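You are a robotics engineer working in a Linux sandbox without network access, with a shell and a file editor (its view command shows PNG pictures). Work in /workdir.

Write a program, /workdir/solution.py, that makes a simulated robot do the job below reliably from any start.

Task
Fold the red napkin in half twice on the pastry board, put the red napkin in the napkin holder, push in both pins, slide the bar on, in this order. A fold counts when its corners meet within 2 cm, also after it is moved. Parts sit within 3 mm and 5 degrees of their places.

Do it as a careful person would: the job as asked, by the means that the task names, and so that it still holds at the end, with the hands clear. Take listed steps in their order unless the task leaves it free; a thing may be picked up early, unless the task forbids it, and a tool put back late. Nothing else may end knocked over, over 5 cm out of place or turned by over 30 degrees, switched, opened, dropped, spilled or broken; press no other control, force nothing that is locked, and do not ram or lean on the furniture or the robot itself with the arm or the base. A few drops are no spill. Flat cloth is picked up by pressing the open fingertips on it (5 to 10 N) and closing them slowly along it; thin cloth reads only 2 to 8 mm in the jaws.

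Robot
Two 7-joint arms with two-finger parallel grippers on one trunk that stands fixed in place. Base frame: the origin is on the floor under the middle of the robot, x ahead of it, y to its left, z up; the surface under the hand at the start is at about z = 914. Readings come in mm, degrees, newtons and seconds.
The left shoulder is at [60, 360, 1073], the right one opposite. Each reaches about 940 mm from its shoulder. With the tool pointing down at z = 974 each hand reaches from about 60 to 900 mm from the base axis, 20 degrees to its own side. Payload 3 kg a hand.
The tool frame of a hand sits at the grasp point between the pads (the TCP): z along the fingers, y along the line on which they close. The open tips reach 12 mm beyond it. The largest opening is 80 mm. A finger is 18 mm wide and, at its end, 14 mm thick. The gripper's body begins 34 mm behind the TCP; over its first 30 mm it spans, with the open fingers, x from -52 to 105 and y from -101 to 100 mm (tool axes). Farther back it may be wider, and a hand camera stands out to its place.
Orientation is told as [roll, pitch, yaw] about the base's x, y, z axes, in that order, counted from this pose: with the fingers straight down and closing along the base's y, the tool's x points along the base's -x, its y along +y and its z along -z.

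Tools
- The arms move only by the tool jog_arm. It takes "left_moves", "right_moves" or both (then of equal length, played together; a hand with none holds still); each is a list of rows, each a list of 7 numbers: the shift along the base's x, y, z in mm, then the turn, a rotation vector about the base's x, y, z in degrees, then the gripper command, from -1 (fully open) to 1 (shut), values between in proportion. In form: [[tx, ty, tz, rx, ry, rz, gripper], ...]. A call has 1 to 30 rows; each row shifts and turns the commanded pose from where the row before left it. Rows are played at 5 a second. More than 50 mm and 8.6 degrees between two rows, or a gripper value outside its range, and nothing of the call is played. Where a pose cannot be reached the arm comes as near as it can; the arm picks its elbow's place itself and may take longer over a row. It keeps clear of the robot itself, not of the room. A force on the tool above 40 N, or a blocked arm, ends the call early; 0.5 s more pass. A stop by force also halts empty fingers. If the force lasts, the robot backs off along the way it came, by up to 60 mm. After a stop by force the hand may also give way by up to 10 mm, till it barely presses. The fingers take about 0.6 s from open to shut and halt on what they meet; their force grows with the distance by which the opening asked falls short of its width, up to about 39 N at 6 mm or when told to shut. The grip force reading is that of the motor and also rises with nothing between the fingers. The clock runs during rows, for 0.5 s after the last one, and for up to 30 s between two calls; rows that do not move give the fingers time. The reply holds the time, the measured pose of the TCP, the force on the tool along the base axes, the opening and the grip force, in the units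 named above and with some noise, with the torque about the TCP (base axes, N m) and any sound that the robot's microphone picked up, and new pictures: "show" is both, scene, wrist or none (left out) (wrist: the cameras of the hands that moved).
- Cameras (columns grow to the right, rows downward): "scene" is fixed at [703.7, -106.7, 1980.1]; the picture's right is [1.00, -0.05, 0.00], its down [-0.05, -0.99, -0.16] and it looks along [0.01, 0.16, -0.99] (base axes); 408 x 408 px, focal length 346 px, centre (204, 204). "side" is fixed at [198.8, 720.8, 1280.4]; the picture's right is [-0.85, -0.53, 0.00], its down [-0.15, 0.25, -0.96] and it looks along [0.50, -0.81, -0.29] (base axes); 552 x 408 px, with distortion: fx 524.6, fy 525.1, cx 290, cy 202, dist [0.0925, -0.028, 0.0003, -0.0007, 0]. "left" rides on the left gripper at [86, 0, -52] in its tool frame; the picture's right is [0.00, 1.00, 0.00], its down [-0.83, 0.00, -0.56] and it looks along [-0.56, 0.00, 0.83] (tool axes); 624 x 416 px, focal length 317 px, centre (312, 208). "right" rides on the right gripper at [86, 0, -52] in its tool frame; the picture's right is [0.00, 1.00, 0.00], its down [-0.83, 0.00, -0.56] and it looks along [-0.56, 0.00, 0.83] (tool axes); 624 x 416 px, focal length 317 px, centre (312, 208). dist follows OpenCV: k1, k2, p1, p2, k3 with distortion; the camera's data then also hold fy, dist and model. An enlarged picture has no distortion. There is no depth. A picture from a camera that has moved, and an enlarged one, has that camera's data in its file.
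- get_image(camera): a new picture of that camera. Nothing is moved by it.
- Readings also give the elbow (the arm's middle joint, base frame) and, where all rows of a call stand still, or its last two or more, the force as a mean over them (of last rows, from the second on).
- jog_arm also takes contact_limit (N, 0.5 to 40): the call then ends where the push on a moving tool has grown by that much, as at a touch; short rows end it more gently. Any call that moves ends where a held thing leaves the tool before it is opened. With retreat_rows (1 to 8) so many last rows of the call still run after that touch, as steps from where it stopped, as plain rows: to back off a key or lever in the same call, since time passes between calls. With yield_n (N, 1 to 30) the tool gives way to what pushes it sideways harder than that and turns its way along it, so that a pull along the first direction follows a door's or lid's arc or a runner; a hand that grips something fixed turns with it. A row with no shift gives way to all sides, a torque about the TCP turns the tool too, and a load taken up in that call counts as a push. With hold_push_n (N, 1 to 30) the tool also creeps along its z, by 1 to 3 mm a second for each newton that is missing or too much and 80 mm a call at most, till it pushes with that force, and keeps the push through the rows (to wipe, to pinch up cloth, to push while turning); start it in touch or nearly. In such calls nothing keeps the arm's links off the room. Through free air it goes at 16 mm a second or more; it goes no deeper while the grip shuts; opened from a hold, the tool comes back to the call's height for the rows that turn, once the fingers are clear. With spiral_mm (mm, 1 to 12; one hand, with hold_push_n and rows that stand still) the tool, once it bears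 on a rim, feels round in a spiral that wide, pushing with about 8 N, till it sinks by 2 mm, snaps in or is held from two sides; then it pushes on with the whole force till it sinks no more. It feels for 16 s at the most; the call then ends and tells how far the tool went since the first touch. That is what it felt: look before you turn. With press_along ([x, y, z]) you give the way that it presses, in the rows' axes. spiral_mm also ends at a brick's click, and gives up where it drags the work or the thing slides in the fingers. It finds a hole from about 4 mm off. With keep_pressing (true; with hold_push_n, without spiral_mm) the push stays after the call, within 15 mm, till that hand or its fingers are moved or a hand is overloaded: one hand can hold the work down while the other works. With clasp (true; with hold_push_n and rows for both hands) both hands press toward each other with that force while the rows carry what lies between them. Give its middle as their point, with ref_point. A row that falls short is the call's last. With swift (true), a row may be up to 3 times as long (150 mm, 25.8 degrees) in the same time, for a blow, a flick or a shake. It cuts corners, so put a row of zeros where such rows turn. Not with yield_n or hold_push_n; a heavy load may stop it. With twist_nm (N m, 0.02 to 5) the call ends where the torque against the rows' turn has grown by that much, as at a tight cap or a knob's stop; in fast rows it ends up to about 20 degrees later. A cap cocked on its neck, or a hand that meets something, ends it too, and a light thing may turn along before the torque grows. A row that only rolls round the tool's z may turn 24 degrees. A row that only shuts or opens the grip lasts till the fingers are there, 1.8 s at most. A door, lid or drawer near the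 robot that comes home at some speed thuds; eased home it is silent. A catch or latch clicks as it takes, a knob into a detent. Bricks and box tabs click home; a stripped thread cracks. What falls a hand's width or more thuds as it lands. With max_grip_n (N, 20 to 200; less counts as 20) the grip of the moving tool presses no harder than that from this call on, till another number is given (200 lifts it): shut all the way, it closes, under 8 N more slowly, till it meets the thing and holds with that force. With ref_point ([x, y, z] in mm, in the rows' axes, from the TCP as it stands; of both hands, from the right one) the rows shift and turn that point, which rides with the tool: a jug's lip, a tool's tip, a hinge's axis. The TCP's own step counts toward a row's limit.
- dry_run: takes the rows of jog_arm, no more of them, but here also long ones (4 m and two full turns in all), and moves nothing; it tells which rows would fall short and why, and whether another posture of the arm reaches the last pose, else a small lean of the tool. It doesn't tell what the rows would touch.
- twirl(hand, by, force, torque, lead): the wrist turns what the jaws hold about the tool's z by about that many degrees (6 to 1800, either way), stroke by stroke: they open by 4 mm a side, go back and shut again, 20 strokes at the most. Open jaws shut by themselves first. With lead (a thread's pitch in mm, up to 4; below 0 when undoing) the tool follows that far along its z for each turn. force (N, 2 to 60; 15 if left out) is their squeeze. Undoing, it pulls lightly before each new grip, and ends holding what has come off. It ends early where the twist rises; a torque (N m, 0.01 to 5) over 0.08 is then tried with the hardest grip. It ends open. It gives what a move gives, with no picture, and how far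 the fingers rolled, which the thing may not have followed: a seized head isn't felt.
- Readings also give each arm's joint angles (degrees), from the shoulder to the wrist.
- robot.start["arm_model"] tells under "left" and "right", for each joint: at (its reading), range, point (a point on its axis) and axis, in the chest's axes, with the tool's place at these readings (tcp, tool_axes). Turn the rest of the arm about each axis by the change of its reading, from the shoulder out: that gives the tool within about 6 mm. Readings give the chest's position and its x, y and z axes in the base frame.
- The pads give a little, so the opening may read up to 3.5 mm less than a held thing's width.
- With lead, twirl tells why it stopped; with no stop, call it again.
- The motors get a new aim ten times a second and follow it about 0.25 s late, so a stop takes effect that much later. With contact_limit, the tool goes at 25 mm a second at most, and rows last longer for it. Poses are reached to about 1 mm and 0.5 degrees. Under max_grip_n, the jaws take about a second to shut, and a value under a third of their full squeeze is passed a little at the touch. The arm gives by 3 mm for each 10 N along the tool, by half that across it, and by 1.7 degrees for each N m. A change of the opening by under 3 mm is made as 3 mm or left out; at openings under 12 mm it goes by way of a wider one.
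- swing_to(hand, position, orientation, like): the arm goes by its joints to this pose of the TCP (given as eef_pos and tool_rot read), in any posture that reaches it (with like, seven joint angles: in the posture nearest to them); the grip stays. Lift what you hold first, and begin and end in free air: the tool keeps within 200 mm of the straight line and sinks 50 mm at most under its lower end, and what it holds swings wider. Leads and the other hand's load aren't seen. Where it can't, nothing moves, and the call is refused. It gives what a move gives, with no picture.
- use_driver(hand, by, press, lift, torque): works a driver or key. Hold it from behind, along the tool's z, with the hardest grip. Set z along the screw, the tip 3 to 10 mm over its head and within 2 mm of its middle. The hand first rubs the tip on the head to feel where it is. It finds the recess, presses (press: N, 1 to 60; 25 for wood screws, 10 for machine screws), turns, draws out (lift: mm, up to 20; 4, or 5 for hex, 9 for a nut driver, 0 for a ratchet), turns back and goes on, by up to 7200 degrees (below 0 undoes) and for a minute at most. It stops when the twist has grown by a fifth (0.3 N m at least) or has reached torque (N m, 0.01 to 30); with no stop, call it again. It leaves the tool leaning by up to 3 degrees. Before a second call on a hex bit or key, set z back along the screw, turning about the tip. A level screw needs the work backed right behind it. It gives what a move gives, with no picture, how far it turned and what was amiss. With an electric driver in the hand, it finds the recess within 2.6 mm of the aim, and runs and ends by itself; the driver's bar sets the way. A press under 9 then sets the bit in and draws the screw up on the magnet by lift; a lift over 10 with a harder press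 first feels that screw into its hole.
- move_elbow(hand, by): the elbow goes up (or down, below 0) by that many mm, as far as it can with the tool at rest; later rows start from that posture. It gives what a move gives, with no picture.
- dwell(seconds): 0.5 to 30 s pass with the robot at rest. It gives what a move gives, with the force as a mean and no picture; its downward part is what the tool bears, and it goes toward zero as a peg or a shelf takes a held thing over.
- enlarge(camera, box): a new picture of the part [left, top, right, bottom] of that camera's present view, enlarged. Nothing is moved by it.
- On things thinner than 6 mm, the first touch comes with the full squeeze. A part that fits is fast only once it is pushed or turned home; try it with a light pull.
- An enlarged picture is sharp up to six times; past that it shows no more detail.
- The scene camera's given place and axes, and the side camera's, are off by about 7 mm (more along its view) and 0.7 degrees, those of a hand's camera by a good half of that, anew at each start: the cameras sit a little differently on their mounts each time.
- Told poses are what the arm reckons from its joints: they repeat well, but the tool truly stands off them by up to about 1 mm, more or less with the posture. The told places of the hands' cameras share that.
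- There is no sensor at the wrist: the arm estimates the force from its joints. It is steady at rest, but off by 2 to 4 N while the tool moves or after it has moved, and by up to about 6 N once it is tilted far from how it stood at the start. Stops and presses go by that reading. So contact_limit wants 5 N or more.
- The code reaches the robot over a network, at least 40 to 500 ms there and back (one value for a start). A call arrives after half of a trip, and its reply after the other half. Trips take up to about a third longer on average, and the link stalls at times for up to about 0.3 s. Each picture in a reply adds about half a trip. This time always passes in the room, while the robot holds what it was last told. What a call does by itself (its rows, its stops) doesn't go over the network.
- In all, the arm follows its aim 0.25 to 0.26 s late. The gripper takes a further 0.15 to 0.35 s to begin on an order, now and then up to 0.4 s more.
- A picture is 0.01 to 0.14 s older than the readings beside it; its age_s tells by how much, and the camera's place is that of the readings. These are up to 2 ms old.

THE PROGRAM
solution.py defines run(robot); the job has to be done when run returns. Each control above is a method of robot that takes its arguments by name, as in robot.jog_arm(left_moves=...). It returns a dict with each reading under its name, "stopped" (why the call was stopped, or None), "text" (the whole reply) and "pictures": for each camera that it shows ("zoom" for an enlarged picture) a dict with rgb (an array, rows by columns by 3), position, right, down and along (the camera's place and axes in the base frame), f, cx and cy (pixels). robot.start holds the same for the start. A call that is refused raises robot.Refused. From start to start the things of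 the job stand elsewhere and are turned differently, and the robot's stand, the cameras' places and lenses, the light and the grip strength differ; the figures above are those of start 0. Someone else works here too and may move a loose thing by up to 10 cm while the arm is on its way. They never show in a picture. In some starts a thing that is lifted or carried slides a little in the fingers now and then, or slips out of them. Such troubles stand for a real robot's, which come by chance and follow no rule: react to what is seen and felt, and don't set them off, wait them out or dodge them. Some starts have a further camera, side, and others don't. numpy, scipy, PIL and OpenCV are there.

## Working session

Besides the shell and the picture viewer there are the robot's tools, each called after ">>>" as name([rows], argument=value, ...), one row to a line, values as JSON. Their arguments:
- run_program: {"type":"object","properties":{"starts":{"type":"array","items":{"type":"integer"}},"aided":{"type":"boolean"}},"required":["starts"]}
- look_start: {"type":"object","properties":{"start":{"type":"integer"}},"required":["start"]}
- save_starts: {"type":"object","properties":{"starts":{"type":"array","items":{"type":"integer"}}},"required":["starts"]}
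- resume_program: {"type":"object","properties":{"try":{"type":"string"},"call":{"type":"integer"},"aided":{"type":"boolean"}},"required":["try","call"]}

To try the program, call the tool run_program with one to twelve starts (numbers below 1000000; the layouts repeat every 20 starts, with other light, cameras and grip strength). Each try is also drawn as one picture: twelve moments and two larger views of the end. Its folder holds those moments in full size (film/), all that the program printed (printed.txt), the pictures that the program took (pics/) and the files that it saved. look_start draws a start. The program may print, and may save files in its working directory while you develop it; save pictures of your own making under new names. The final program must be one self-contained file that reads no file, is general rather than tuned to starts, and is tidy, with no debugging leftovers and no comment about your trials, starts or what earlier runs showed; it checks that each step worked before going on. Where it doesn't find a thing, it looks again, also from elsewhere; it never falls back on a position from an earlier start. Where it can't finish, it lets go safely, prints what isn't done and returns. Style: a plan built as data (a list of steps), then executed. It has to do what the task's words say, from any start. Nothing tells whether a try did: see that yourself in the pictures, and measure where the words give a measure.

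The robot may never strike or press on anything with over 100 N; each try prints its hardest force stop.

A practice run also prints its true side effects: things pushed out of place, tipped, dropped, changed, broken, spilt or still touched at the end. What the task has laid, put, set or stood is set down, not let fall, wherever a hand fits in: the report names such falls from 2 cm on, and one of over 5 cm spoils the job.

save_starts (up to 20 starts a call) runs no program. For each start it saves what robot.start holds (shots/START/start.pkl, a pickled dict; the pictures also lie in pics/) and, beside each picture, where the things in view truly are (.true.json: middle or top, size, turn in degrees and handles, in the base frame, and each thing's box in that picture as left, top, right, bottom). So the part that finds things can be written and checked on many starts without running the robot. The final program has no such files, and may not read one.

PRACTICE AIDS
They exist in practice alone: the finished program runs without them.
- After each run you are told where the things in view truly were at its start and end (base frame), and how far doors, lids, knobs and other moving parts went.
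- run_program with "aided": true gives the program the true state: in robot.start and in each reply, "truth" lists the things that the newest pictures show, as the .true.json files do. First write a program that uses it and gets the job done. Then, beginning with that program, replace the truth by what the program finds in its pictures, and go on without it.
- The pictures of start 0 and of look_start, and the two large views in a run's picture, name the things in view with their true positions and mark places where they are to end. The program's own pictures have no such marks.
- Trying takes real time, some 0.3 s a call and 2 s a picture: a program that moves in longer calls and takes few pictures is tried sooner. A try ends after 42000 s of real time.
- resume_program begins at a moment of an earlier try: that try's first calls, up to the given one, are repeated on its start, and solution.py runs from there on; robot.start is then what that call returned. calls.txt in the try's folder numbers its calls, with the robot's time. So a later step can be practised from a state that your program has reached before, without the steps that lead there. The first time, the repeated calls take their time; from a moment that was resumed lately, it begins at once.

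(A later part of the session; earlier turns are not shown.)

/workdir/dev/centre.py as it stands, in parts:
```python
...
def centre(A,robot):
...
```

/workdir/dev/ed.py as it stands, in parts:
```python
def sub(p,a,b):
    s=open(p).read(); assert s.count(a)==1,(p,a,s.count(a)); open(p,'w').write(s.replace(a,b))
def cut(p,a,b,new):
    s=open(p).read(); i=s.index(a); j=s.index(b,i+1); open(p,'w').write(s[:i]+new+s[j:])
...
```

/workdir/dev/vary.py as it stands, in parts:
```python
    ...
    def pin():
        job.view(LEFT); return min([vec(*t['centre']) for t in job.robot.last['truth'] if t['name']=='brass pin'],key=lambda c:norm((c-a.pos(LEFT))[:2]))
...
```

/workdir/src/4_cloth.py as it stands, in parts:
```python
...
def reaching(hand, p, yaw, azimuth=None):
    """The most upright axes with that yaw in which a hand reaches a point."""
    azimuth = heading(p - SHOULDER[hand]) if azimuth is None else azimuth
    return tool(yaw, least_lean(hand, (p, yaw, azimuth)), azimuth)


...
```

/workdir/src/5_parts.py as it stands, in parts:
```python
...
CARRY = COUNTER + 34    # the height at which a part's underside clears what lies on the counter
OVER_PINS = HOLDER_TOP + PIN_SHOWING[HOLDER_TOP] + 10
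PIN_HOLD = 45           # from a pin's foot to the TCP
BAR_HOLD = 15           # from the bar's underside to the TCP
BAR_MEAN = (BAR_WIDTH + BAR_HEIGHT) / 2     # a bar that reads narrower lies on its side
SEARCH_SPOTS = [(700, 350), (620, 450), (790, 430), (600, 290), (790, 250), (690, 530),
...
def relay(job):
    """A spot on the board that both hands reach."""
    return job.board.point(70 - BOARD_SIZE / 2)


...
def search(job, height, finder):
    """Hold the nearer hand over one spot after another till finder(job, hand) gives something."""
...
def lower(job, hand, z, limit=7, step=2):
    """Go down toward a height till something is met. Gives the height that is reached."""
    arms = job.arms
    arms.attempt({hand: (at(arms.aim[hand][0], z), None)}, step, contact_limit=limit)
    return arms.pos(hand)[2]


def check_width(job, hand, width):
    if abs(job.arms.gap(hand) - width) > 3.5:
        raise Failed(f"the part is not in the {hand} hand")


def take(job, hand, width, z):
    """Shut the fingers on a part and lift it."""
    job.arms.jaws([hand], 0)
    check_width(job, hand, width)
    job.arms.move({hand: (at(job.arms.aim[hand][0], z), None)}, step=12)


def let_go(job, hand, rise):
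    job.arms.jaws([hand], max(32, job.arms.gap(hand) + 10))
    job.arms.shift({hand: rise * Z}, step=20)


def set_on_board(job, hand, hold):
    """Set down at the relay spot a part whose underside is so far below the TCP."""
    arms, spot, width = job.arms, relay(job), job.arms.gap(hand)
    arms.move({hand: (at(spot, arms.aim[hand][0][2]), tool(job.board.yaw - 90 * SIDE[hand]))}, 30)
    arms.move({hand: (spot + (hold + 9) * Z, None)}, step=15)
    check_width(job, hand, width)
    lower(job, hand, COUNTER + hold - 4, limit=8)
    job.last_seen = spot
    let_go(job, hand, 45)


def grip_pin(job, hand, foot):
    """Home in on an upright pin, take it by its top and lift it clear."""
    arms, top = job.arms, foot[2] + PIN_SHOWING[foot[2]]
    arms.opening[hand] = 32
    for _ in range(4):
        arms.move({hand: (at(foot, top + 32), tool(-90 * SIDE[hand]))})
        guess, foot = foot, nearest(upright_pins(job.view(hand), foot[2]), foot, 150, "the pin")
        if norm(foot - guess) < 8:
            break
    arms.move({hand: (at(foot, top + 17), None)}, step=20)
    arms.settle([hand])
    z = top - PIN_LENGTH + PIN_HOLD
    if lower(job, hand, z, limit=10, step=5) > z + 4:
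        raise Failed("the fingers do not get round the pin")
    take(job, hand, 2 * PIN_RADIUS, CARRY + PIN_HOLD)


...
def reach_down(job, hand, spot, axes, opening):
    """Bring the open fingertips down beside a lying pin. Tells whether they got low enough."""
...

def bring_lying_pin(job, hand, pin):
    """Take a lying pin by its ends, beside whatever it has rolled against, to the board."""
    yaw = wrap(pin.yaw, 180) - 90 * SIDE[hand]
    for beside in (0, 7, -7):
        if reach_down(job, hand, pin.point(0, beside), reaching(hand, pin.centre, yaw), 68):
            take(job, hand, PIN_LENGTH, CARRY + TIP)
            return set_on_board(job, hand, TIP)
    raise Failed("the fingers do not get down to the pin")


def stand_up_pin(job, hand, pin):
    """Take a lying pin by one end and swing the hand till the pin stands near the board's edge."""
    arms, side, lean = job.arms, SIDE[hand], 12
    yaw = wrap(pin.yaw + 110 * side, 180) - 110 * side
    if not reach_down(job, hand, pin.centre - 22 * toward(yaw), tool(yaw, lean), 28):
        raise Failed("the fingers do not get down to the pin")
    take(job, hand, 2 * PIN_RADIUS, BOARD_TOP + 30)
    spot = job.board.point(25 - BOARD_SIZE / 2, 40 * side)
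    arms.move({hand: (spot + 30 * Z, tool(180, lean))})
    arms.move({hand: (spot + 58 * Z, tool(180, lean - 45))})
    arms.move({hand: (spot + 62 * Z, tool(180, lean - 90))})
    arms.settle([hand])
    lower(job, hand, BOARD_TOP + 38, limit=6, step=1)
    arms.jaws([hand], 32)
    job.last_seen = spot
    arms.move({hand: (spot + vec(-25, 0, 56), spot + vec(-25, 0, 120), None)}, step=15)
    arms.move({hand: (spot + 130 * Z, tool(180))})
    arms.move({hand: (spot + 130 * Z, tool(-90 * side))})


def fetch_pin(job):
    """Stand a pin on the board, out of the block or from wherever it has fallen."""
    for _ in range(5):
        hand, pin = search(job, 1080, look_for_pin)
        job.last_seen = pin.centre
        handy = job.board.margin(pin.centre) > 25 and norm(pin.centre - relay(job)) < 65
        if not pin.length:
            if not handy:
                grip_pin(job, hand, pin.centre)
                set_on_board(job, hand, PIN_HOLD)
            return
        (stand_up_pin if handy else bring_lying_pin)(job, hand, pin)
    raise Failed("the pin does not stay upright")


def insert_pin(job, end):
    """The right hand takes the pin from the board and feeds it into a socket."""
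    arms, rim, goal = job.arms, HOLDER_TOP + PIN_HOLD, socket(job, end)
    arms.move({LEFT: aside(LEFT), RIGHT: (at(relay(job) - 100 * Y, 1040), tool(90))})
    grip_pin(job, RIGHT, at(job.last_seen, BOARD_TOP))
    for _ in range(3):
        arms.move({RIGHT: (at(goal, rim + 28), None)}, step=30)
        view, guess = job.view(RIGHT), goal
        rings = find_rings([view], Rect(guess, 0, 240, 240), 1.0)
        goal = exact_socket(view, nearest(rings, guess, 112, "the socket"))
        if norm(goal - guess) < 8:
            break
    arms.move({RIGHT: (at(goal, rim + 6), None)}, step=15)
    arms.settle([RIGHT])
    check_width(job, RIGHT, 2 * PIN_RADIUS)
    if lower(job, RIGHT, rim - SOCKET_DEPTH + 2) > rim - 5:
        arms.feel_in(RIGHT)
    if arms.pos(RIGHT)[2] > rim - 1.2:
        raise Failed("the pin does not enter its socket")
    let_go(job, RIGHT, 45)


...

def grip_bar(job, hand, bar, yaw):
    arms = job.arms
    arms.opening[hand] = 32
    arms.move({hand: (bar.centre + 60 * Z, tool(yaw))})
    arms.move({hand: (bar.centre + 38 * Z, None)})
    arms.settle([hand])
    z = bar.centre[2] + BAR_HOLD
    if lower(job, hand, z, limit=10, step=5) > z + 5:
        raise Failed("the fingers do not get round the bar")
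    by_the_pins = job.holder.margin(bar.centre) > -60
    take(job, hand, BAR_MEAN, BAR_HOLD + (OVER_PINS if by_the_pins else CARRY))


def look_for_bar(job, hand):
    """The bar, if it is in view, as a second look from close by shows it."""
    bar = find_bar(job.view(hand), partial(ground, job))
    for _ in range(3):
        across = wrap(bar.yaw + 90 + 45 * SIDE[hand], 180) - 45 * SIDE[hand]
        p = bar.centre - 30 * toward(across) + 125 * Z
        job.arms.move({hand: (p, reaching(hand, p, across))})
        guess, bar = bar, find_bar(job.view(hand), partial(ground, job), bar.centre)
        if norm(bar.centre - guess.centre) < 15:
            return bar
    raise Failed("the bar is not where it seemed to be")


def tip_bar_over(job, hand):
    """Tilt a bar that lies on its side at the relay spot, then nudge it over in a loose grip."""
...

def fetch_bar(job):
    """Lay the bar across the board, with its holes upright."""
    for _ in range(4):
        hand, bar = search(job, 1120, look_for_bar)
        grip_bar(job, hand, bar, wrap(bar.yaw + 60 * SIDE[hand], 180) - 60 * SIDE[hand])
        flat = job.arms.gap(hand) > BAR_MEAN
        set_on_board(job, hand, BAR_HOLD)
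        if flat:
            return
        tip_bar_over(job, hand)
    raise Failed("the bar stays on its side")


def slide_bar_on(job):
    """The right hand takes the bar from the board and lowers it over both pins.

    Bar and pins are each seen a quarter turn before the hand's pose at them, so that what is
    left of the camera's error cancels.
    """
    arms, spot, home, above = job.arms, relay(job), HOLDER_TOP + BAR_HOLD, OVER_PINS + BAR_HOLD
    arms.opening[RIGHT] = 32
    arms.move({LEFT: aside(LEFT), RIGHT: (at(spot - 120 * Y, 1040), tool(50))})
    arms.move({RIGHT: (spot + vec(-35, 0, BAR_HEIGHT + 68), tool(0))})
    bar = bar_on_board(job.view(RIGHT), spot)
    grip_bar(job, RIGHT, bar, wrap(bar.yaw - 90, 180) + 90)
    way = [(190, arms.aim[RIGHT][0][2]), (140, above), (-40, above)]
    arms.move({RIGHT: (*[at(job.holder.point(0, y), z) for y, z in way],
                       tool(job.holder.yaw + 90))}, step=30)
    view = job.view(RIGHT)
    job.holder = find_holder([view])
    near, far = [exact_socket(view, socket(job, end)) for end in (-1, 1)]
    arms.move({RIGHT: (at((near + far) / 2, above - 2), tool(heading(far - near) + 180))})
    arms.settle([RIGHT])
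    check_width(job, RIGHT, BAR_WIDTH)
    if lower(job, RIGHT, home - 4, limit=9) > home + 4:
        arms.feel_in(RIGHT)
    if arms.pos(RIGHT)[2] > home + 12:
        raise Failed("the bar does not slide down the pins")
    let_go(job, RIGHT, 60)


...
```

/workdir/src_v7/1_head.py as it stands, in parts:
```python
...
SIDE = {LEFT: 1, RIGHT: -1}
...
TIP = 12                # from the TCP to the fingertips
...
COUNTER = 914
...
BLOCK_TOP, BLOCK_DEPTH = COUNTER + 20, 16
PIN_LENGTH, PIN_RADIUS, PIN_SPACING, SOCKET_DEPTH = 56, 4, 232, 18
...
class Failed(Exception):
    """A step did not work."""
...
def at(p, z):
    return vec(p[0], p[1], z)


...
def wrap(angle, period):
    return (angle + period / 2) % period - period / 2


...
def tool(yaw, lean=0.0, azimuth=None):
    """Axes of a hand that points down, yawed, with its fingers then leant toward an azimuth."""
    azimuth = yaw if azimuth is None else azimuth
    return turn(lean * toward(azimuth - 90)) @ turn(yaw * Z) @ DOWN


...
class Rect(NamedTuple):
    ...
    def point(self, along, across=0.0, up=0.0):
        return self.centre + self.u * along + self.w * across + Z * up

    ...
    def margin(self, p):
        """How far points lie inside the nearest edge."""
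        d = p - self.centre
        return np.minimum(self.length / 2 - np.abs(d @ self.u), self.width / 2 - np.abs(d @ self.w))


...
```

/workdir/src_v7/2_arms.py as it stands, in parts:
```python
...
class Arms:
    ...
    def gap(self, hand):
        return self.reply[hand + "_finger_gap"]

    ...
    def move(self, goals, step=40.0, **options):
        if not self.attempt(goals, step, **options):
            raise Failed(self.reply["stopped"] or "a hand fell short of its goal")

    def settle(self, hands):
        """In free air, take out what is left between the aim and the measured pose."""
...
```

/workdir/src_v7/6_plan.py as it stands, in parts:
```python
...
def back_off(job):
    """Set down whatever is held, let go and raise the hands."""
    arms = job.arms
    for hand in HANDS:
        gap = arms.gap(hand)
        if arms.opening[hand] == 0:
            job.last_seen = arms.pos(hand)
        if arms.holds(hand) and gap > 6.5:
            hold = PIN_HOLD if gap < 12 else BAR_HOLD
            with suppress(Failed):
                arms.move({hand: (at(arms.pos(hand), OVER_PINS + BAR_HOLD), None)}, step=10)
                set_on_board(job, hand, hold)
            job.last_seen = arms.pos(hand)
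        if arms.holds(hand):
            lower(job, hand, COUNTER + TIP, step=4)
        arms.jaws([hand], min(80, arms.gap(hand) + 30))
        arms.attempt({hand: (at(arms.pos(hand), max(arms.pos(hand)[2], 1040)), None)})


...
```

```bash
cd /workdir && cat build.py; echo ------; cat dev/vary1.py; echo ------; cat dev/vary0.py; echo -----; cat dev/spy.py; echo -----; cat dev/ed.py; echo ----; cat dev/res.py; echo ----; cat t.sh; echo; cat grid.py; ls dev; ls runs | tail -30
```

```text
"""build.py final | dev [first last [statefile]]"""
import sys,glob
src=''.join(open(f).read() for f in sorted(glob.glob('/workdir/src/[0-9]_*.py')))
a=sys.argv[1:]
if a[0]=='dev':
    st=[open(f,'rb').read() for f in a[3:]]
    src+=f"\n\nFIRST,LAST,STATE={a[1] if len(a)>1 else 0},{a[2] if len(a)>2 else 99},{st!r}\n"+open('/workdir/dev/vary.py').read()+open('/workdir/dev/spy.py').read()
compile(src,'solution.py','exec'); open('/workdir/solution.py','w').write(src); print(len(src.splitlines()),'lines')
------
SHOTS=['fold_once','fold_again','carry_napkin','centre_napkin']
PROBE=[]
TRACE=['find_board','napkin_rect','find_holder','find_checks']
def VARY(key): pass
_held=check_held
def check_held(job,hands):
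    p=np.mean([job.arms.pos(h) for h in hands],0); job.robot.shot(f'p{job.robot.n:03d}',job,at(p,(p[2]+930)/2),70*len(hands))
    O=np.array(job.robot.nap['own_corners']); log('HELD',job.robot.tag[0],[job.arms.gap(h) for h in hands],'03',_s(O[0]-O[3]),'12',_s(O[1]-O[2]),'32',_s(O[3]-O[2]),'z',_s(O[:,2]-926))
    _held(job,hands)
TRACE+=['agreement','upright_pins','exact_socket','find_bar','bar_on_board','lying_pin']
------
SHOTS=[]
PROBE=[]
TRACE=['fit_mount','find_board','napkin_rect','agreement','find_holder','upright_pins','exact_socket','find_bar','bar_on_board','lying_pin','find_checks']
def VARY(key): pass
-----


# ======== practice harness
import time, pickle, traceback, sys
np.set_printoptions(precision=1, suppress=True, linewidth=250)
_LOG = open("log.txt", "w")
def log(*a): print(*a, file=_LOG, flush=True)
def _s(v): return ','.join(f"{x:.1f}".rstrip('0').rstrip('.') for x in v)
def _r(r): return None if r is None else f"[{_s(r.centre[:2])} yaw {r.yaw:.1f} {r.length:.0f}x{r.width:.0f}]"
class Spy:
    def __init__(s, r):
        s.r = r; s.Refused = r.Refused; s.n = 0; s.tag = 'x'; s.seen = {}; s.start = r.start
        if 'left_eef_pos' not in s.start: s.start = r.dwell(seconds=.5)
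        s.cams = r.start.get('pictures', {}); s.note(r.start)
        if 'scene' not in s.cams:
            try: s.cams = r.get_image(camera='side')['pictures']
            except Exception: s.cams = r.get_image(camera='scene')['pictures']
    def note(s, L):
        T = {}
        for t in L.get('truth') or []:
            n = t['name']
            if n == 'red napkin': T[n] = ' '.join(_s(c) for c in t['own_corners']) + f" top {t['top_z']} open {t['lies_open']}"; s.nap = t
            elif n in ('brass pin', 'weight bar', 'pin block', 'bottle stopper'): T[n] = T.get(n, '') + f"{_s(t['centre'])} y{t['yaw']} t{t['tilt']}; "
            elif n in ('pastry board', 'napkin holder') and 'top' in t: T[n] = f"{_s(t['top'])} y{t['yaw']}"
        for n, v in T.items():
            if s.seen.get(n) != v: log('      T', n, v)
        s.seen.update(T)
    def get_image(s, **k):
        s.n += 1; L = s.last = s.r.get_image(**k); s.note(L); return L
    def __getattr__(s, name):
        def call(**k):
            s.n += 1; t = time.time(); L = getattr(s.r, name)(**k)
            hs = [h for h in HANDS if h + '_moves' in k] or HANDS
            if 'left_eef_pos' in L:
                log(f"  #{s.n} t={L['t']:.1f}/{time.time()-t:.0f}", *[f"| {h[0]} {_s(L[h+'_eef_pos'])} r{_s(np.round(L[h+'_tool_rot']))} F{_s(L[h+'_contact_force'])} g{L[h+'_finger_gap']}" for h in hs], {a: b for a, b in k.items() if 'moves' not in a} or '', L['stopped'] or '')
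            for ln in L['text'].splitlines():
                if not ln.startswith(('t:', 'left_', 'right_', 'chest', 'left joints allow', 'right joints allow', 'stops so far', 'hardest press')): log('   >>', ln[:260])
            if s.tag in PROBE and hasattr(s, 'nap') and name == 'jog_arm' and (L['right_finger_gap'] < 20 or s.shut):
                s.get_image(camera='right'); O = np.array(s.nap['own_corners']); log('PROBE', L['right_finger_gap'], ' '.join(_s(c) for c in (O - O[2])))
            s.shut = L.get('right_finger_gap', 80) < 20
            return L
        return call
    def shot(s, name, job, c=None, e=None):
        cam = 'side' if 'side' in s.cams else 'scene'
        if cam not in s.cams: return s.get_image(camera='scene')
        p = s.cams[cam]; zs = (920, 960) if c is None else (c[2] - e / 2, c[2] + e / 2); c = job.napkin.centre if c is None else c; e = e or max(job.napkin.length, job.napkin.width) / 2 + 25
        d = np.array([[c[0] + x, c[1] + y, z] for x in (-e, e) for y in (-e, e) for z in zs]) - p['position']; z = d @ p['along']
        uv = np.c_[p['cx'] + p['f'] * (d @ p['right']) / z, p['cy'] + p['f'] * (d @ p['down']) / z]; h, w = p['rgb'].shape[:2]
        box = [int(x) for x in (*np.clip(uv.min(0), 0, [w - 20, h - 20]), *np.clip(uv.max(0), 20, [w, h]))]
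        s.n += 1; L = s.r.enlarge(camera=cam, box=box); s.note(L)
        cv2.imwrite(f's_{name}.png', L['pictures']['zoom']['rgb'][:, :, ::-1])
_view = Job.view
def _v(job, hand):
    v = _view(job, hand); s = job.robot; name = f"v{s.n:03d}_{s.tag}_{hand[0]}"; log('    view', name)
    cv2.imwrite(name + '.png', v.rgb[:, :, ::-1])
    pickle.dump(dict(args=(s.last['pictures'][hand], job.arms.pose(hand), job.arms.gap(hand), job.mount[hand], job.stone[hand]), truth=s.last.get('truth'), board=job.board and tuple(job.board), holder=job.holder and tuple(job.holder)), open(name + '.pkl', 'wb'))
    return v
Job.view = _v
def _trace(name):
    f = globals()[name]
    def g(*a, **k):
        try: r = f(*a, **k)
        except Failed as e: log('    ?', name, 'FAILED', e); raise
        log('    =', name, _r(r) if isinstance(r, Rect) else np.round(r, 1).tolist() if r is not None else None); return r
    globals()[name] = g
for _n in TRACE: _trace(_n)
def _wrap(action):
    name = getattr(action, '__name__', None) or action.func.__name__
    def g(job):
        s = job.robot; s.tag = name; log('ACT', name); _save(job)
        try:
            r = action(job)
            if isinstance(r, (bool, np.bool_)): log('GOAL', name, r, _r(job.napkin))
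            return r
        except Exception as e: log('FAIL', name, repr(e), '' if isinstance(e, Failed) else traceback.format_exc()); raise
        finally:
            if name in SHOTS and job.napkin is not None and hasattr(s, 'nap'):
                s.shot(name, job); O = np.array(s.nap['own_corners'])
                D = np.linalg.norm(O[:, None] - O, axis=2)
                log('RES', name, f"03 {_s(O[0]-O[3])} 12 {_s(O[1]-O[2])}" if D.max() > 100 else f"spread {D.max():.0f} " + ' '.join(_s(c) for c in (O - O[2])))
    return g
_carry = carry_out
def _save(job):
    pickle.dump({k: (('R',) + tuple(v) if isinstance(v, Rect) else v) for k, v in vars(job).items() if k not in ('robot', 'arms', 'surveyed', 'views')}, open(f'state_{job.robot.n}.pkl', 'wb'))
def carry_out(job, step):
    log('STEP', step.name, 'call', job.robot.n)
    return _carry(job, step._replace(actions=[_wrap(a) for a in step.actions], goal=step.goal and _wrap(step.goal)))
_run = run
def run(robot):
    global PLAN
    B = [t['top'] for t in robot.start.get('truth') or [] if t['name'] == 'pastry board' and 'top' in t]
    key = int(np.argmin(np.linalg.norm(np.array([(809,14),(807,-32),(792,6),(743,17),(716,43),(730,24),(807,-38),(784,-22),(794,11),(714,13),(730,17),(736,26),(786,19),(763,-20),(817,-31),(754,20),(787,7),(742,14),(775,18),(768,18)]) - B[0][:2], axis=1))) if B else 0
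    t0 = time.time(); VARY(key)
    if STATE:
        init = Job.__init__
        def again(job, r):
            sts = [{k: Rect(*v[1:]) if isinstance(v, tuple) and v[0] == 'R' else v for k, v in pickle.loads(b).items()} for b in STATE]
            if len(sts) > 1:
                r.get_image(camera='scene'); sts.sort(key=lambda q: norm(q['napkin'].centre[:2] - r.nap['centre'][:2]))
            init(job, r); vars(job).update(sts[0])
        Job.__init__ = again
    PLAN = globals().get('TEST') or PLAN[FIRST:LAST]
    _run(Spy(robot)); log('END real', round(time.time() - t0))
-----
def sub(p,a,b):
    s=open(p).read(); assert s.count(a)==1,(p,a,s.count(a)); open(p,'w').write(s.replace(a,b))
def cut(p,a,b,new):
    s=open(p).read(); i=s.index(a); j=s.index(b,i+1); open(p,'w').write(s[:i]+new+s[j:])
H,A,V,C,P,L,S=['/workdir/'+x for x in ('src/1_head.py','src/2_arms.py','src/3_vision.py','src/4_cloth.py','src/5_parts.py','src/6_plan.py','dev/spy.py')]
----
import re,glob,sys
for d in sorted(glob.glob(sys.argv[1])):
    o=[]
    for l in open(d+'/log.txt'):
        w=l.split()
        if l.startswith('VARY'): o.append(' '.join(w[1:]))
        elif l.startswith('FAIL'): o.append('FAIL '+l.split('(')[1][1:22])
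        elif l.startswith('RES') and (len(sys.argv)<3 or w[1] in sys.argv[2:]):
            n=''.join(x[0] for x in w[1].split('_'))
            o.append(f"{n} {w[3]} {w[5]}" if w[2]=='03' else f"{n} [{w[3]}] {w[4]} {w[5]} {w[7]}")
    print(d[5:].replace('_start','/'),' | '.join(o))
----
#!/bin/bash
# t.sh [n]: show the last n tries
for d in $(ls -d runs/* | tail -${1:-1}); do echo $d; grep -h 'HELD\|RES\|FAIL\|stopped\|VARY' $d/log.txt | cut -c1-130; done
D=1 W=300 python3 grid.py v/g.png 4 $(for d in $(ls -d runs/* | tail -${1:-1}); do ls $d/s_p*.png; ls $d/s_[cf]*.png; done) && echo ok

import sys,cv2,numpy as np,os
out,nc=sys.argv[1],int(sys.argv[2]); fs=sys.argv[3:]
W=int(os.environ.get('W',624)); H=int(os.environ.get('H',W*2//3))
ims=[]
for f in fs:
    im=cv2.imread(f); s=min(W/im.shape[1],H/im.shape[0]); im=cv2.resize(im,None,fx=s,fy=s,interpolation=cv2.INTER_AREA)
    c=np.zeros((H,W,3),np.uint8); c[:im.shape[0],:im.shape[1]]=im[:H,:W]
    lab=os.path.basename(f)[:-4]
    if os.environ.get('D'): lab=f.split('/')[1].split('_')[-1]+' '+lab
    cv2.putText(c,lab,(3,14),0,.5,(0,255,255),1); ims.append(c)
while len(ims)%nc: ims.append(np.zeros((H,W,3),np.uint8))
cv2.imwrite(out,np.vstack([np.hstack(ims[i:i+nc]) for i in range(0,len(ims),nc)]))
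b1.py
b2.py
b3.py
b4.py
b5.py
b6.py
b7.py
b8.py
bars.pkl
base.py
cal.py
centre.py
col.py
e1.py
e10.py
e11.py
e2.py
e3.py
e4.py
e5.py
e6.py
e7.py
e8.py
e9.py
ed.py
f2.py
fq.py
lib.py
res.py
spy.py
sv.py
t1.py
t2.py
t3.py
t4.py
t5.py
t6.py
tab.py
tab2.py
top.py
vary.py
vary0.py
vary1.py
vary19.py
vary24.py
vary26.py
041_start42
041_start46
041_start48
041_start52
041_start56
041_start60
041_start62
041_start67
041_start71
042_start42
043_start42
044_start42
045_start42
046_start71
047_start71
048_start71
049_start71
050_start100
050_start101
050_start102
050_start103
050_start104
050_start105
050_start109
050_start110
050_start114
050_start115
050_start118
050_start119
051_start101
```

```bash
cd /workdir && cat > /tmp/e.py <<'EOF'
exec(open('dev/ed.py').read())
sub(P,'''PIN_HOLD = 45           # from a pin's foot to the TCP
''','''PIN_HOLD = 45           # from a pin's foot to the TCP
PIN_SAG = 22            # how far a pin can slide down and still be held
''')
cut(P,'def set_on_board','def grip_pin','''def set_on_board(job, hand, yaw=-90):
    """Set the held part down at the relay spot, by feel."""
    arms, spot, width = job.arms, relay(job), job.arms.gap(hand)
    arms.move({hand: (at(spot, arms.aim[hand][0][2]), tool(job.board.yaw + yaw * SIDE[hand]))}, 30)
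    check_width(job, hand, width)
    lower(job, hand, COUNTER + TIP - 4, limit=8)
    job.last_seen = spot
    let_go(job, hand, 45)


''')
sub(P,"take(job, hand, 2 * PIN_RADIUS, CARRY + PIN_HOLD)","take(job, hand, 2 * PIN_RADIUS, BLOCK_TOP + PIN_SAG + PIN_HOLD)")
cut(P,'def bring_lying_pin','def stand_up_pin','''def bring_lying_pin(job, hand, pin):
    """Take a lying pin to the board, by its sides or its ends, as things beside it allow."""
    grips = [(pin.point(along), 0, 2 * PIN_RADIUS) for along in (0, 18, -18)]
    grips += [(pin.point(0, beside), -90, PIN_LENGTH) for beside in (0, 7, -7)]
    for spot, by, width in grips:
        yaw = wrap(pin.yaw + by + 90, 180) - 90 * SIDE[hand]
        if reach_down(job, hand, spot, reaching(hand, spot, yaw), width + 12):
            take(job, hand, width, CARRY + TIP)
            return set_on_board(job, hand, by)
    raise Failed("the fingers do not get down to the pin")


''')
sub(P,"set_on_board(job, hand, PIN_HOLD)","set_on_board(job, hand)")
sub(P,"set_on_board(job, hand, BAR_HOLD)","set_on_board(job, hand)")
sub(P,"(at(goal, rim + 6), None)}, step=15)","(at(goal, rim + PIN_SAG), None)}, step=15)")
cut(P,'def grip_bar','def look_for_bar','''def grip_bar(job, hand, bar, yaw, places=(0,)):
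    """Lift the bar at the first place along it where the fingers get round it. Gives the place."""
    arms, z = job.arms, bar.centre[2] + BAR_HOLD
    arms.opening[hand] = 32
    for along in places:
        arms.move({hand: (bar.point(along, 0, 60), tool(yaw))})
        arms.move({hand: (bar.point(along, 0, 38), None)})
        arms.settle([hand])
        if lower(job, hand, z, limit=10, step=5) < z + 5:
            by_the_pins = job.holder.margin(bar.centre) > -60
            take(job, hand, BAR_MEAN, BAR_HOLD + (OVER_PINS if by_the_pins else CARRY))
            return along
        arms.move({hand: (bar.point(along, 0, 60), None)})
    raise Failed("the fingers do not get round the bar")


''')
cut(P,'def fetch_bar','def slide_bar_on','''def fetch_bar(job):
    """Lay the bar across the board, with its middle at the relay spot and its holes upright."""
    for _ in range(4):
        hand, bar = search(job, 1120, look_for_bar)
        yaw = wrap(bar.yaw + 60 * SIDE[hand], 180) - 60 * SIDE[hand]
        place = grip_bar(job, hand, bar, yaw, (0, 25, -25, 45, -45))
        flat = job.arms.gap(hand) > BAR_MEAN
        set_on_board(job, hand)
        if not flat:
            tip_bar_over(job, hand)
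        elif place == 0:
            return
    raise Failed("the bar stays on its side")


''')
sub(L,'''            hold = PIN_HOLD if gap < 12 else BAR_HOLD
''','')
sub(L,"set_on_board(job, hand, hold)","set_on_board(job, hand)")
sub(L,'''        gap = arms.gap(hand)
''','')
sub(L,"and gap > 6.5","and arms.gap(hand) > 6.5")
EOF
python3 /tmp/e.py && cp dev/vary1.py dev/vary.py && python3 build.py dev && grep -n -A12 "ACT fetch_bar" runs/041_start46/log.txt | cut -c1-170 | head -40; grep -n "g2[12]" runs/041_start46/log.txt | cut -c1-150 | head -20; cat runs/050_start105/printed.txt; sed -n 55,110p runs/050_start105/calls.txt | cut -c1-150
```

```text
1421 lines
489:ACT fetch_bar
490-  #328 t=421.3/4 | l 699.9,349.8,1119.2 r-0,-0,-90 F-0.5,0.5,-1.3 g80.0 | r 600.7,-330,1090 r0,0,90 F-0.6,-0.2,0.2 g80.0  
491-    view v329_fetch_bar_l
492-    = find_bar [667.4,256.7 yaw 4.0 254x22]
493-  #330 t=423.4/3 | l 664.9,285.6,1037.8 r-0,-0,-86 F0.1,1.5,-0.6 g80.0  
494-    view v331_fetch_bar_l
495-    = find_bar [667,256.3 yaw 4.0 254x22]
496-  #332 t=427.1/7 | l 667.5,255.3,971.6 r-0,-0,4 F1.6,0,0.1 g32.0  
497-  #333 t=428.0/2 | l 667.2,255.5,950.6 r-0,-0,4 F-0.1,1.4,-0.6 g32.0  
498-  #334 t=428.9/2 | l 667.1,256.2,949.8 r0,-0,4 F0.2,1.6,-1.2 g32.0  
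499-  #335 t=429.9/2 | l 667.5,256.7,952 r-0,0,4 F1,0.3,-0.8 g32.0  
500-  #336 t=430.9/2 | l 666.8,255.5,950.4 r-0,-0,4 F0.8,0.3,0.2 g32.0  
501-  #337 t=432.6/4 | l 667.3,256.3,927.7 r-0,-0,4 F0.9,0.2,-0.9 g32.0 {'contact_limit': 10} 
502:  #338 t=434.1/4 | l 666.7,256.2,927.7 r-0,-0,4 F0.7,1.4,-1 g22.0  
503:  #339 t=435.4/5 | l 666.4,256.5,962.1 r-0,-0,4 F0,-0.1,-3.4 g22.0  
504:  #340 t=438.5/10 | l 698.6,-40.1,962.8 r0,0,-90 F0.4,2.8,-4.8 g22.0  
505:  #341 t=439.4/3 | l 698.8,-40.4,949.7 r-0,0,-90 F1.7,0.5,-2.5 g22.0  
506:  #342 t=441.5/8 | l 699.4,-40.7,942.9 r-0,-0,-90 F1.2,-0.7,-2.4 g22.0 {'contact_limit': 8} stopped in row 7 (left hand): the force on the tool ch
521:  #352 t=458.1/4 | r 698.8,-43.6,941.2 r0,-0,90 F-0.5,0.2,0.8 g22.0  
522:  #353 t=459.2/5 | r 699.1,-43.8,962.7 r0,-0,90 F-0.8,0.7,-3.6 g22.0  
523:  #354 t=462.6/13 | r 688.1,-393.1,1002.8 r0,0,89 F0.4,-0.3,-3.3 g22.0  
529:  #356 t=466.1/12 | r 687.9,-353.1,1001.4 r0,0,179 F-0.4,0.2,-3.1 g22.0  
530:  #357 t=467.0/4 | r 688.9,-352.5,1000.4 r0,0,-180 F-0.5,0.2,-2.8 g22.0  
531:  #358 t=467.9/3 | r 689.1,-352.8,1001.4 r0,0,180 F-0.2,1.4,-3.6 g22.0  
532:  #359 t=474.0/39 | r 689.2,-352.1,957.2 r0,0,180 F-0.5,0,-2.2 g22.0 {'contact_limit': 9} stopped in row 26 (right hand): the force on the tool ch
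put the napkin in the holder: the right hand holds nothing
put the napkin in the holder: stopped in row 1 (right hand): the held thing left the tool; the commanded pose is now the measured one
Done.
55 97.5 s jog_arm
56 98.5 s jog_arm
57 100.2 s jog_arm
58 101.3 s jog_arm
59 102.3 s jog_arm
60 104.2 s jog_arm
61 105.6 s jog_arm
62 108.8 s jog_arm
63 109.2 s get_image
64 109.7 s get_image
65 112.3 s jog_arm
66 112.7 s get_image
67 116.4 s jog_arm
68 116.8 s get_image
69 118.4 s jog_arm
70 119.6 s jog_arm
71 120.7 s jog_arm
72 122.7 s jog_arm
73 124.4 s jog_arm
74 125.4 s jog_arm
75 126.6 s jog_arm
76 128.1 s jog_arm
77 129.5 s jog_arm
78 132.8 s jog_arm
79 133.1 s get_image
80 133.6 s get_image
81 136.3 s jog_arm
82 136.6 s get_image
83 140.3 s jog_arm
84 140.6 s get_image
85 142.2 s jog_arm
86 143.5 s jog_arm
87 144.5 s jog_arm
88 145.6 s jog_arm
89 147.9 s jog_arm
90 149.0 s jog_arm
91 154.9 s jog_arm
92 156.6 s jog_arm
93 161.0 s jog_arm
94 162.5 s jog_arm
95 164.0 s jog_arm
96 167.0 s jog_arm
97 167.4 s get_image
98 169.5 s jog_arm
99 170.9 s jog_arm
100 172.4 s jog_arm
101 173.4 s jog_arm
102 174.4 s jog_arm
103 175.9 s jog_arm
104 177.2 s jog_arm
105 178.4 s jog_arm
106 180.1 s jog_arm
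107 180.4 s get_image
108 181.8 s jog_arm
109 182.2 s get_image
110 184.7 s jog_arm
```

```bash
cd /workdir && grep -h "HELD carry_napkin" runs/0[34]*/log.txt | awk '{print $3}' | paste - - - | tail -70 | column -c 200; python3 dev/res.py 'runs/04[01]*' carry_napkin centre_napkin | cut -c1-200
```

```text
040/50 cn [9] -3,6,2 -8,4,1 -2,3,3
041/33 cn [12] -3,7,2 -9,8,0 -1,5,2
041/37 cn [5] 0,3,2 -4,2,1 -1,3,3 | FAIL stopped in row 3  | FAIL stopped in row 3  | FAIL stopped in row 1  | FAIL stopped in row 3  | FAIL stopped in row 1  | FAIL the pin is not where  | FAIL the p
041/40 cn [7] -3,3,2 -6,3,1 -3,4,3
041/42 cn [37] -22,23,2 -26,26,0 -15,10,2
041/46 cn [8] -3,4,2 -7,4,1 -3,5,3 | FAIL stopped in row 3  | FAIL stopped in row 3 
041/48 cn [13] -10,8,2 -6,5,1 -13,1,3
041/52 cn [6] -4,4,2 -6,2,1 -2,4,3
041/56 cn [7] -3,5,2 -6,4,1 -2,4,3
041/60 cn [8] -3,4,2 -7,4,1 -3,5,3
041/62 cn [7] -3,5,2 -5,4,1 -3,6,3
041/67 cn [10] -6,8,2 -7,4,1 -3,5,3
041/71 cn [7] -5,4,2 -5,3,1 -1,2,2 | FAIL stopped in row 5  | FAIL the pin is not where  | FAIL the pin is not where  | FAIL the pin is not where  | FAIL the pin is not where  | FAIL the pin is not whbash: column: command not found
```

```bash
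cd /workdir && python3 build.py dev 0 5 && grep -h "HELD carry_napkin" runs/03[6-9]*/log.txt runs/04*/log.txt | awk '{print $3}' | tr -d '\n' | cut -c1-900; echo; grep -A22 "ACT carry_napkin" runs/041_start46/log.txt | cut -c1-170; D=1 W=520 python3 grid.py v/g.png 3 runs/050_start105/pics/*0{63,64,68}*right*.png runs/050_start105/pics/*0{84,97}*right*.png 2>&1 | tail -1; ls runs/050_start105/pics | head -50 | tr '\n' ' '
```

```text
1421 lines

ACT carry_napkin
  #61 t=90.6/7 | r 730,-196.2,997.3 r3,0,5 F-1.1,-0.4,0.6 g32.2  
    view v062_carry_napkin_r
    = agreement 0.9
  #63 t=92.2/5 | r 730.4,-196.3,947.1 r3,-0,5 F0.1,-0.3,-0.3 g32.2  
  #64 t=93.2/8 | r 730,-196,940.1 r3,0,5 F0,0.2,2.4 g32.5  
  #65 t=94.1/10 | r 730,-196.1,939.9 r3,-0,5 F0.3,0.5,3.1 g32.5  
  #66 t=95.0/8 | r 730,-196,939.8 r3,-0,5 F0.3,0.4,3.8 g32.5  
  #67 t=96.7/20 | r 729,-188.4,940 r3,-0,5 F-0.3,-2.3,3.1 g14.0  
  #68 t=97.6/15 | r 728.3,-186.8,940.2 r3,-0,5 F-0.5,-1.8,2.1 g14.2  
  #69 t=98.7/24 | r 728.6,-186.8,940.3 r3,0,5 F-0.2,-1.7,1.9 g3.2  
      T red napkin 790,-46,929 787,-47,928 794,-50,927 791,-46,930 top 950.0 open 0.24
HELD c [3.2] 03 -1,0,-1 12 -7,3,1 32 -3,4,3 z 3,2,1,4
  #71 t=100.5/31 | r 731,-211.6,977.6 r3,0,5 F0.2,1.2,-1.4 g3.0  
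      T red napkin 795,-84,929 791,-85,928 798,-88,927 795,-84,930 top 978.0 open 0.22
HELD c [3.0] 03 0,0,-1 12 -7,3,1 32 -3,4,3 z 3,2,1,4
  #73 t=104.6/59 | r 688.7,-415.2,941.2 r0,0,-0 F1,-0.2,0.5 g3.0  
      T red napkin 764,-282,925 760,-283,924 767,-286,923 764,-282,926 top 948.0 open 0.24
HELD c [3.0] 03 0,0,-1 12 -7,3,1 32 -3,4,3 z -1,-2,-3,0
  #75 t=106.2/13 | r 688.6,-415.1,941 r0,0,-0 F0.8,-0.1,0 g30.0  
  #76 t=107.5/4 | r 689.4,-415.4,990.4 r0,0,-0 F0,-0.4,-0.3 g30.0  
      T red napkin 764,-282,925 760,-282,924 767,-286,923 764,-281,926 top 934.0 open 0.26
RES carry_napkin spread 8 -3,4,2 -7,4,1 0,0,0 -3,5,3
AttributeError: 'NoneType' object has no attribute 'shape'
000_left.json 000_left.png 000_right.json 000_right.png 000_scene.json 000_scene.png 000_side.json 000_side.png 002_left.json 002_left.png 003_right.json 003_right.png 006_left.json 006_left.png 007_right.json 007_right.png 009_left.json 009_left.png 010_right.json 010_right.png 013_left.json 013_left.png 014_right.json 014_right.png 017_left.json 017_left.png 018_right.json 018_right.png 020_right.json 020_right.png 037_left.json 037_left.png 038_right.json 038_right.png 041_right.json 041_right.png 057_left.json 057_left.png 058_right.json 058_right.png 060_right.json 060_right.png 063_right.json 063_right.png 079_left.json 079_left.png 080_right.json 080_right.png 082_right.json 082_right.png 
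```

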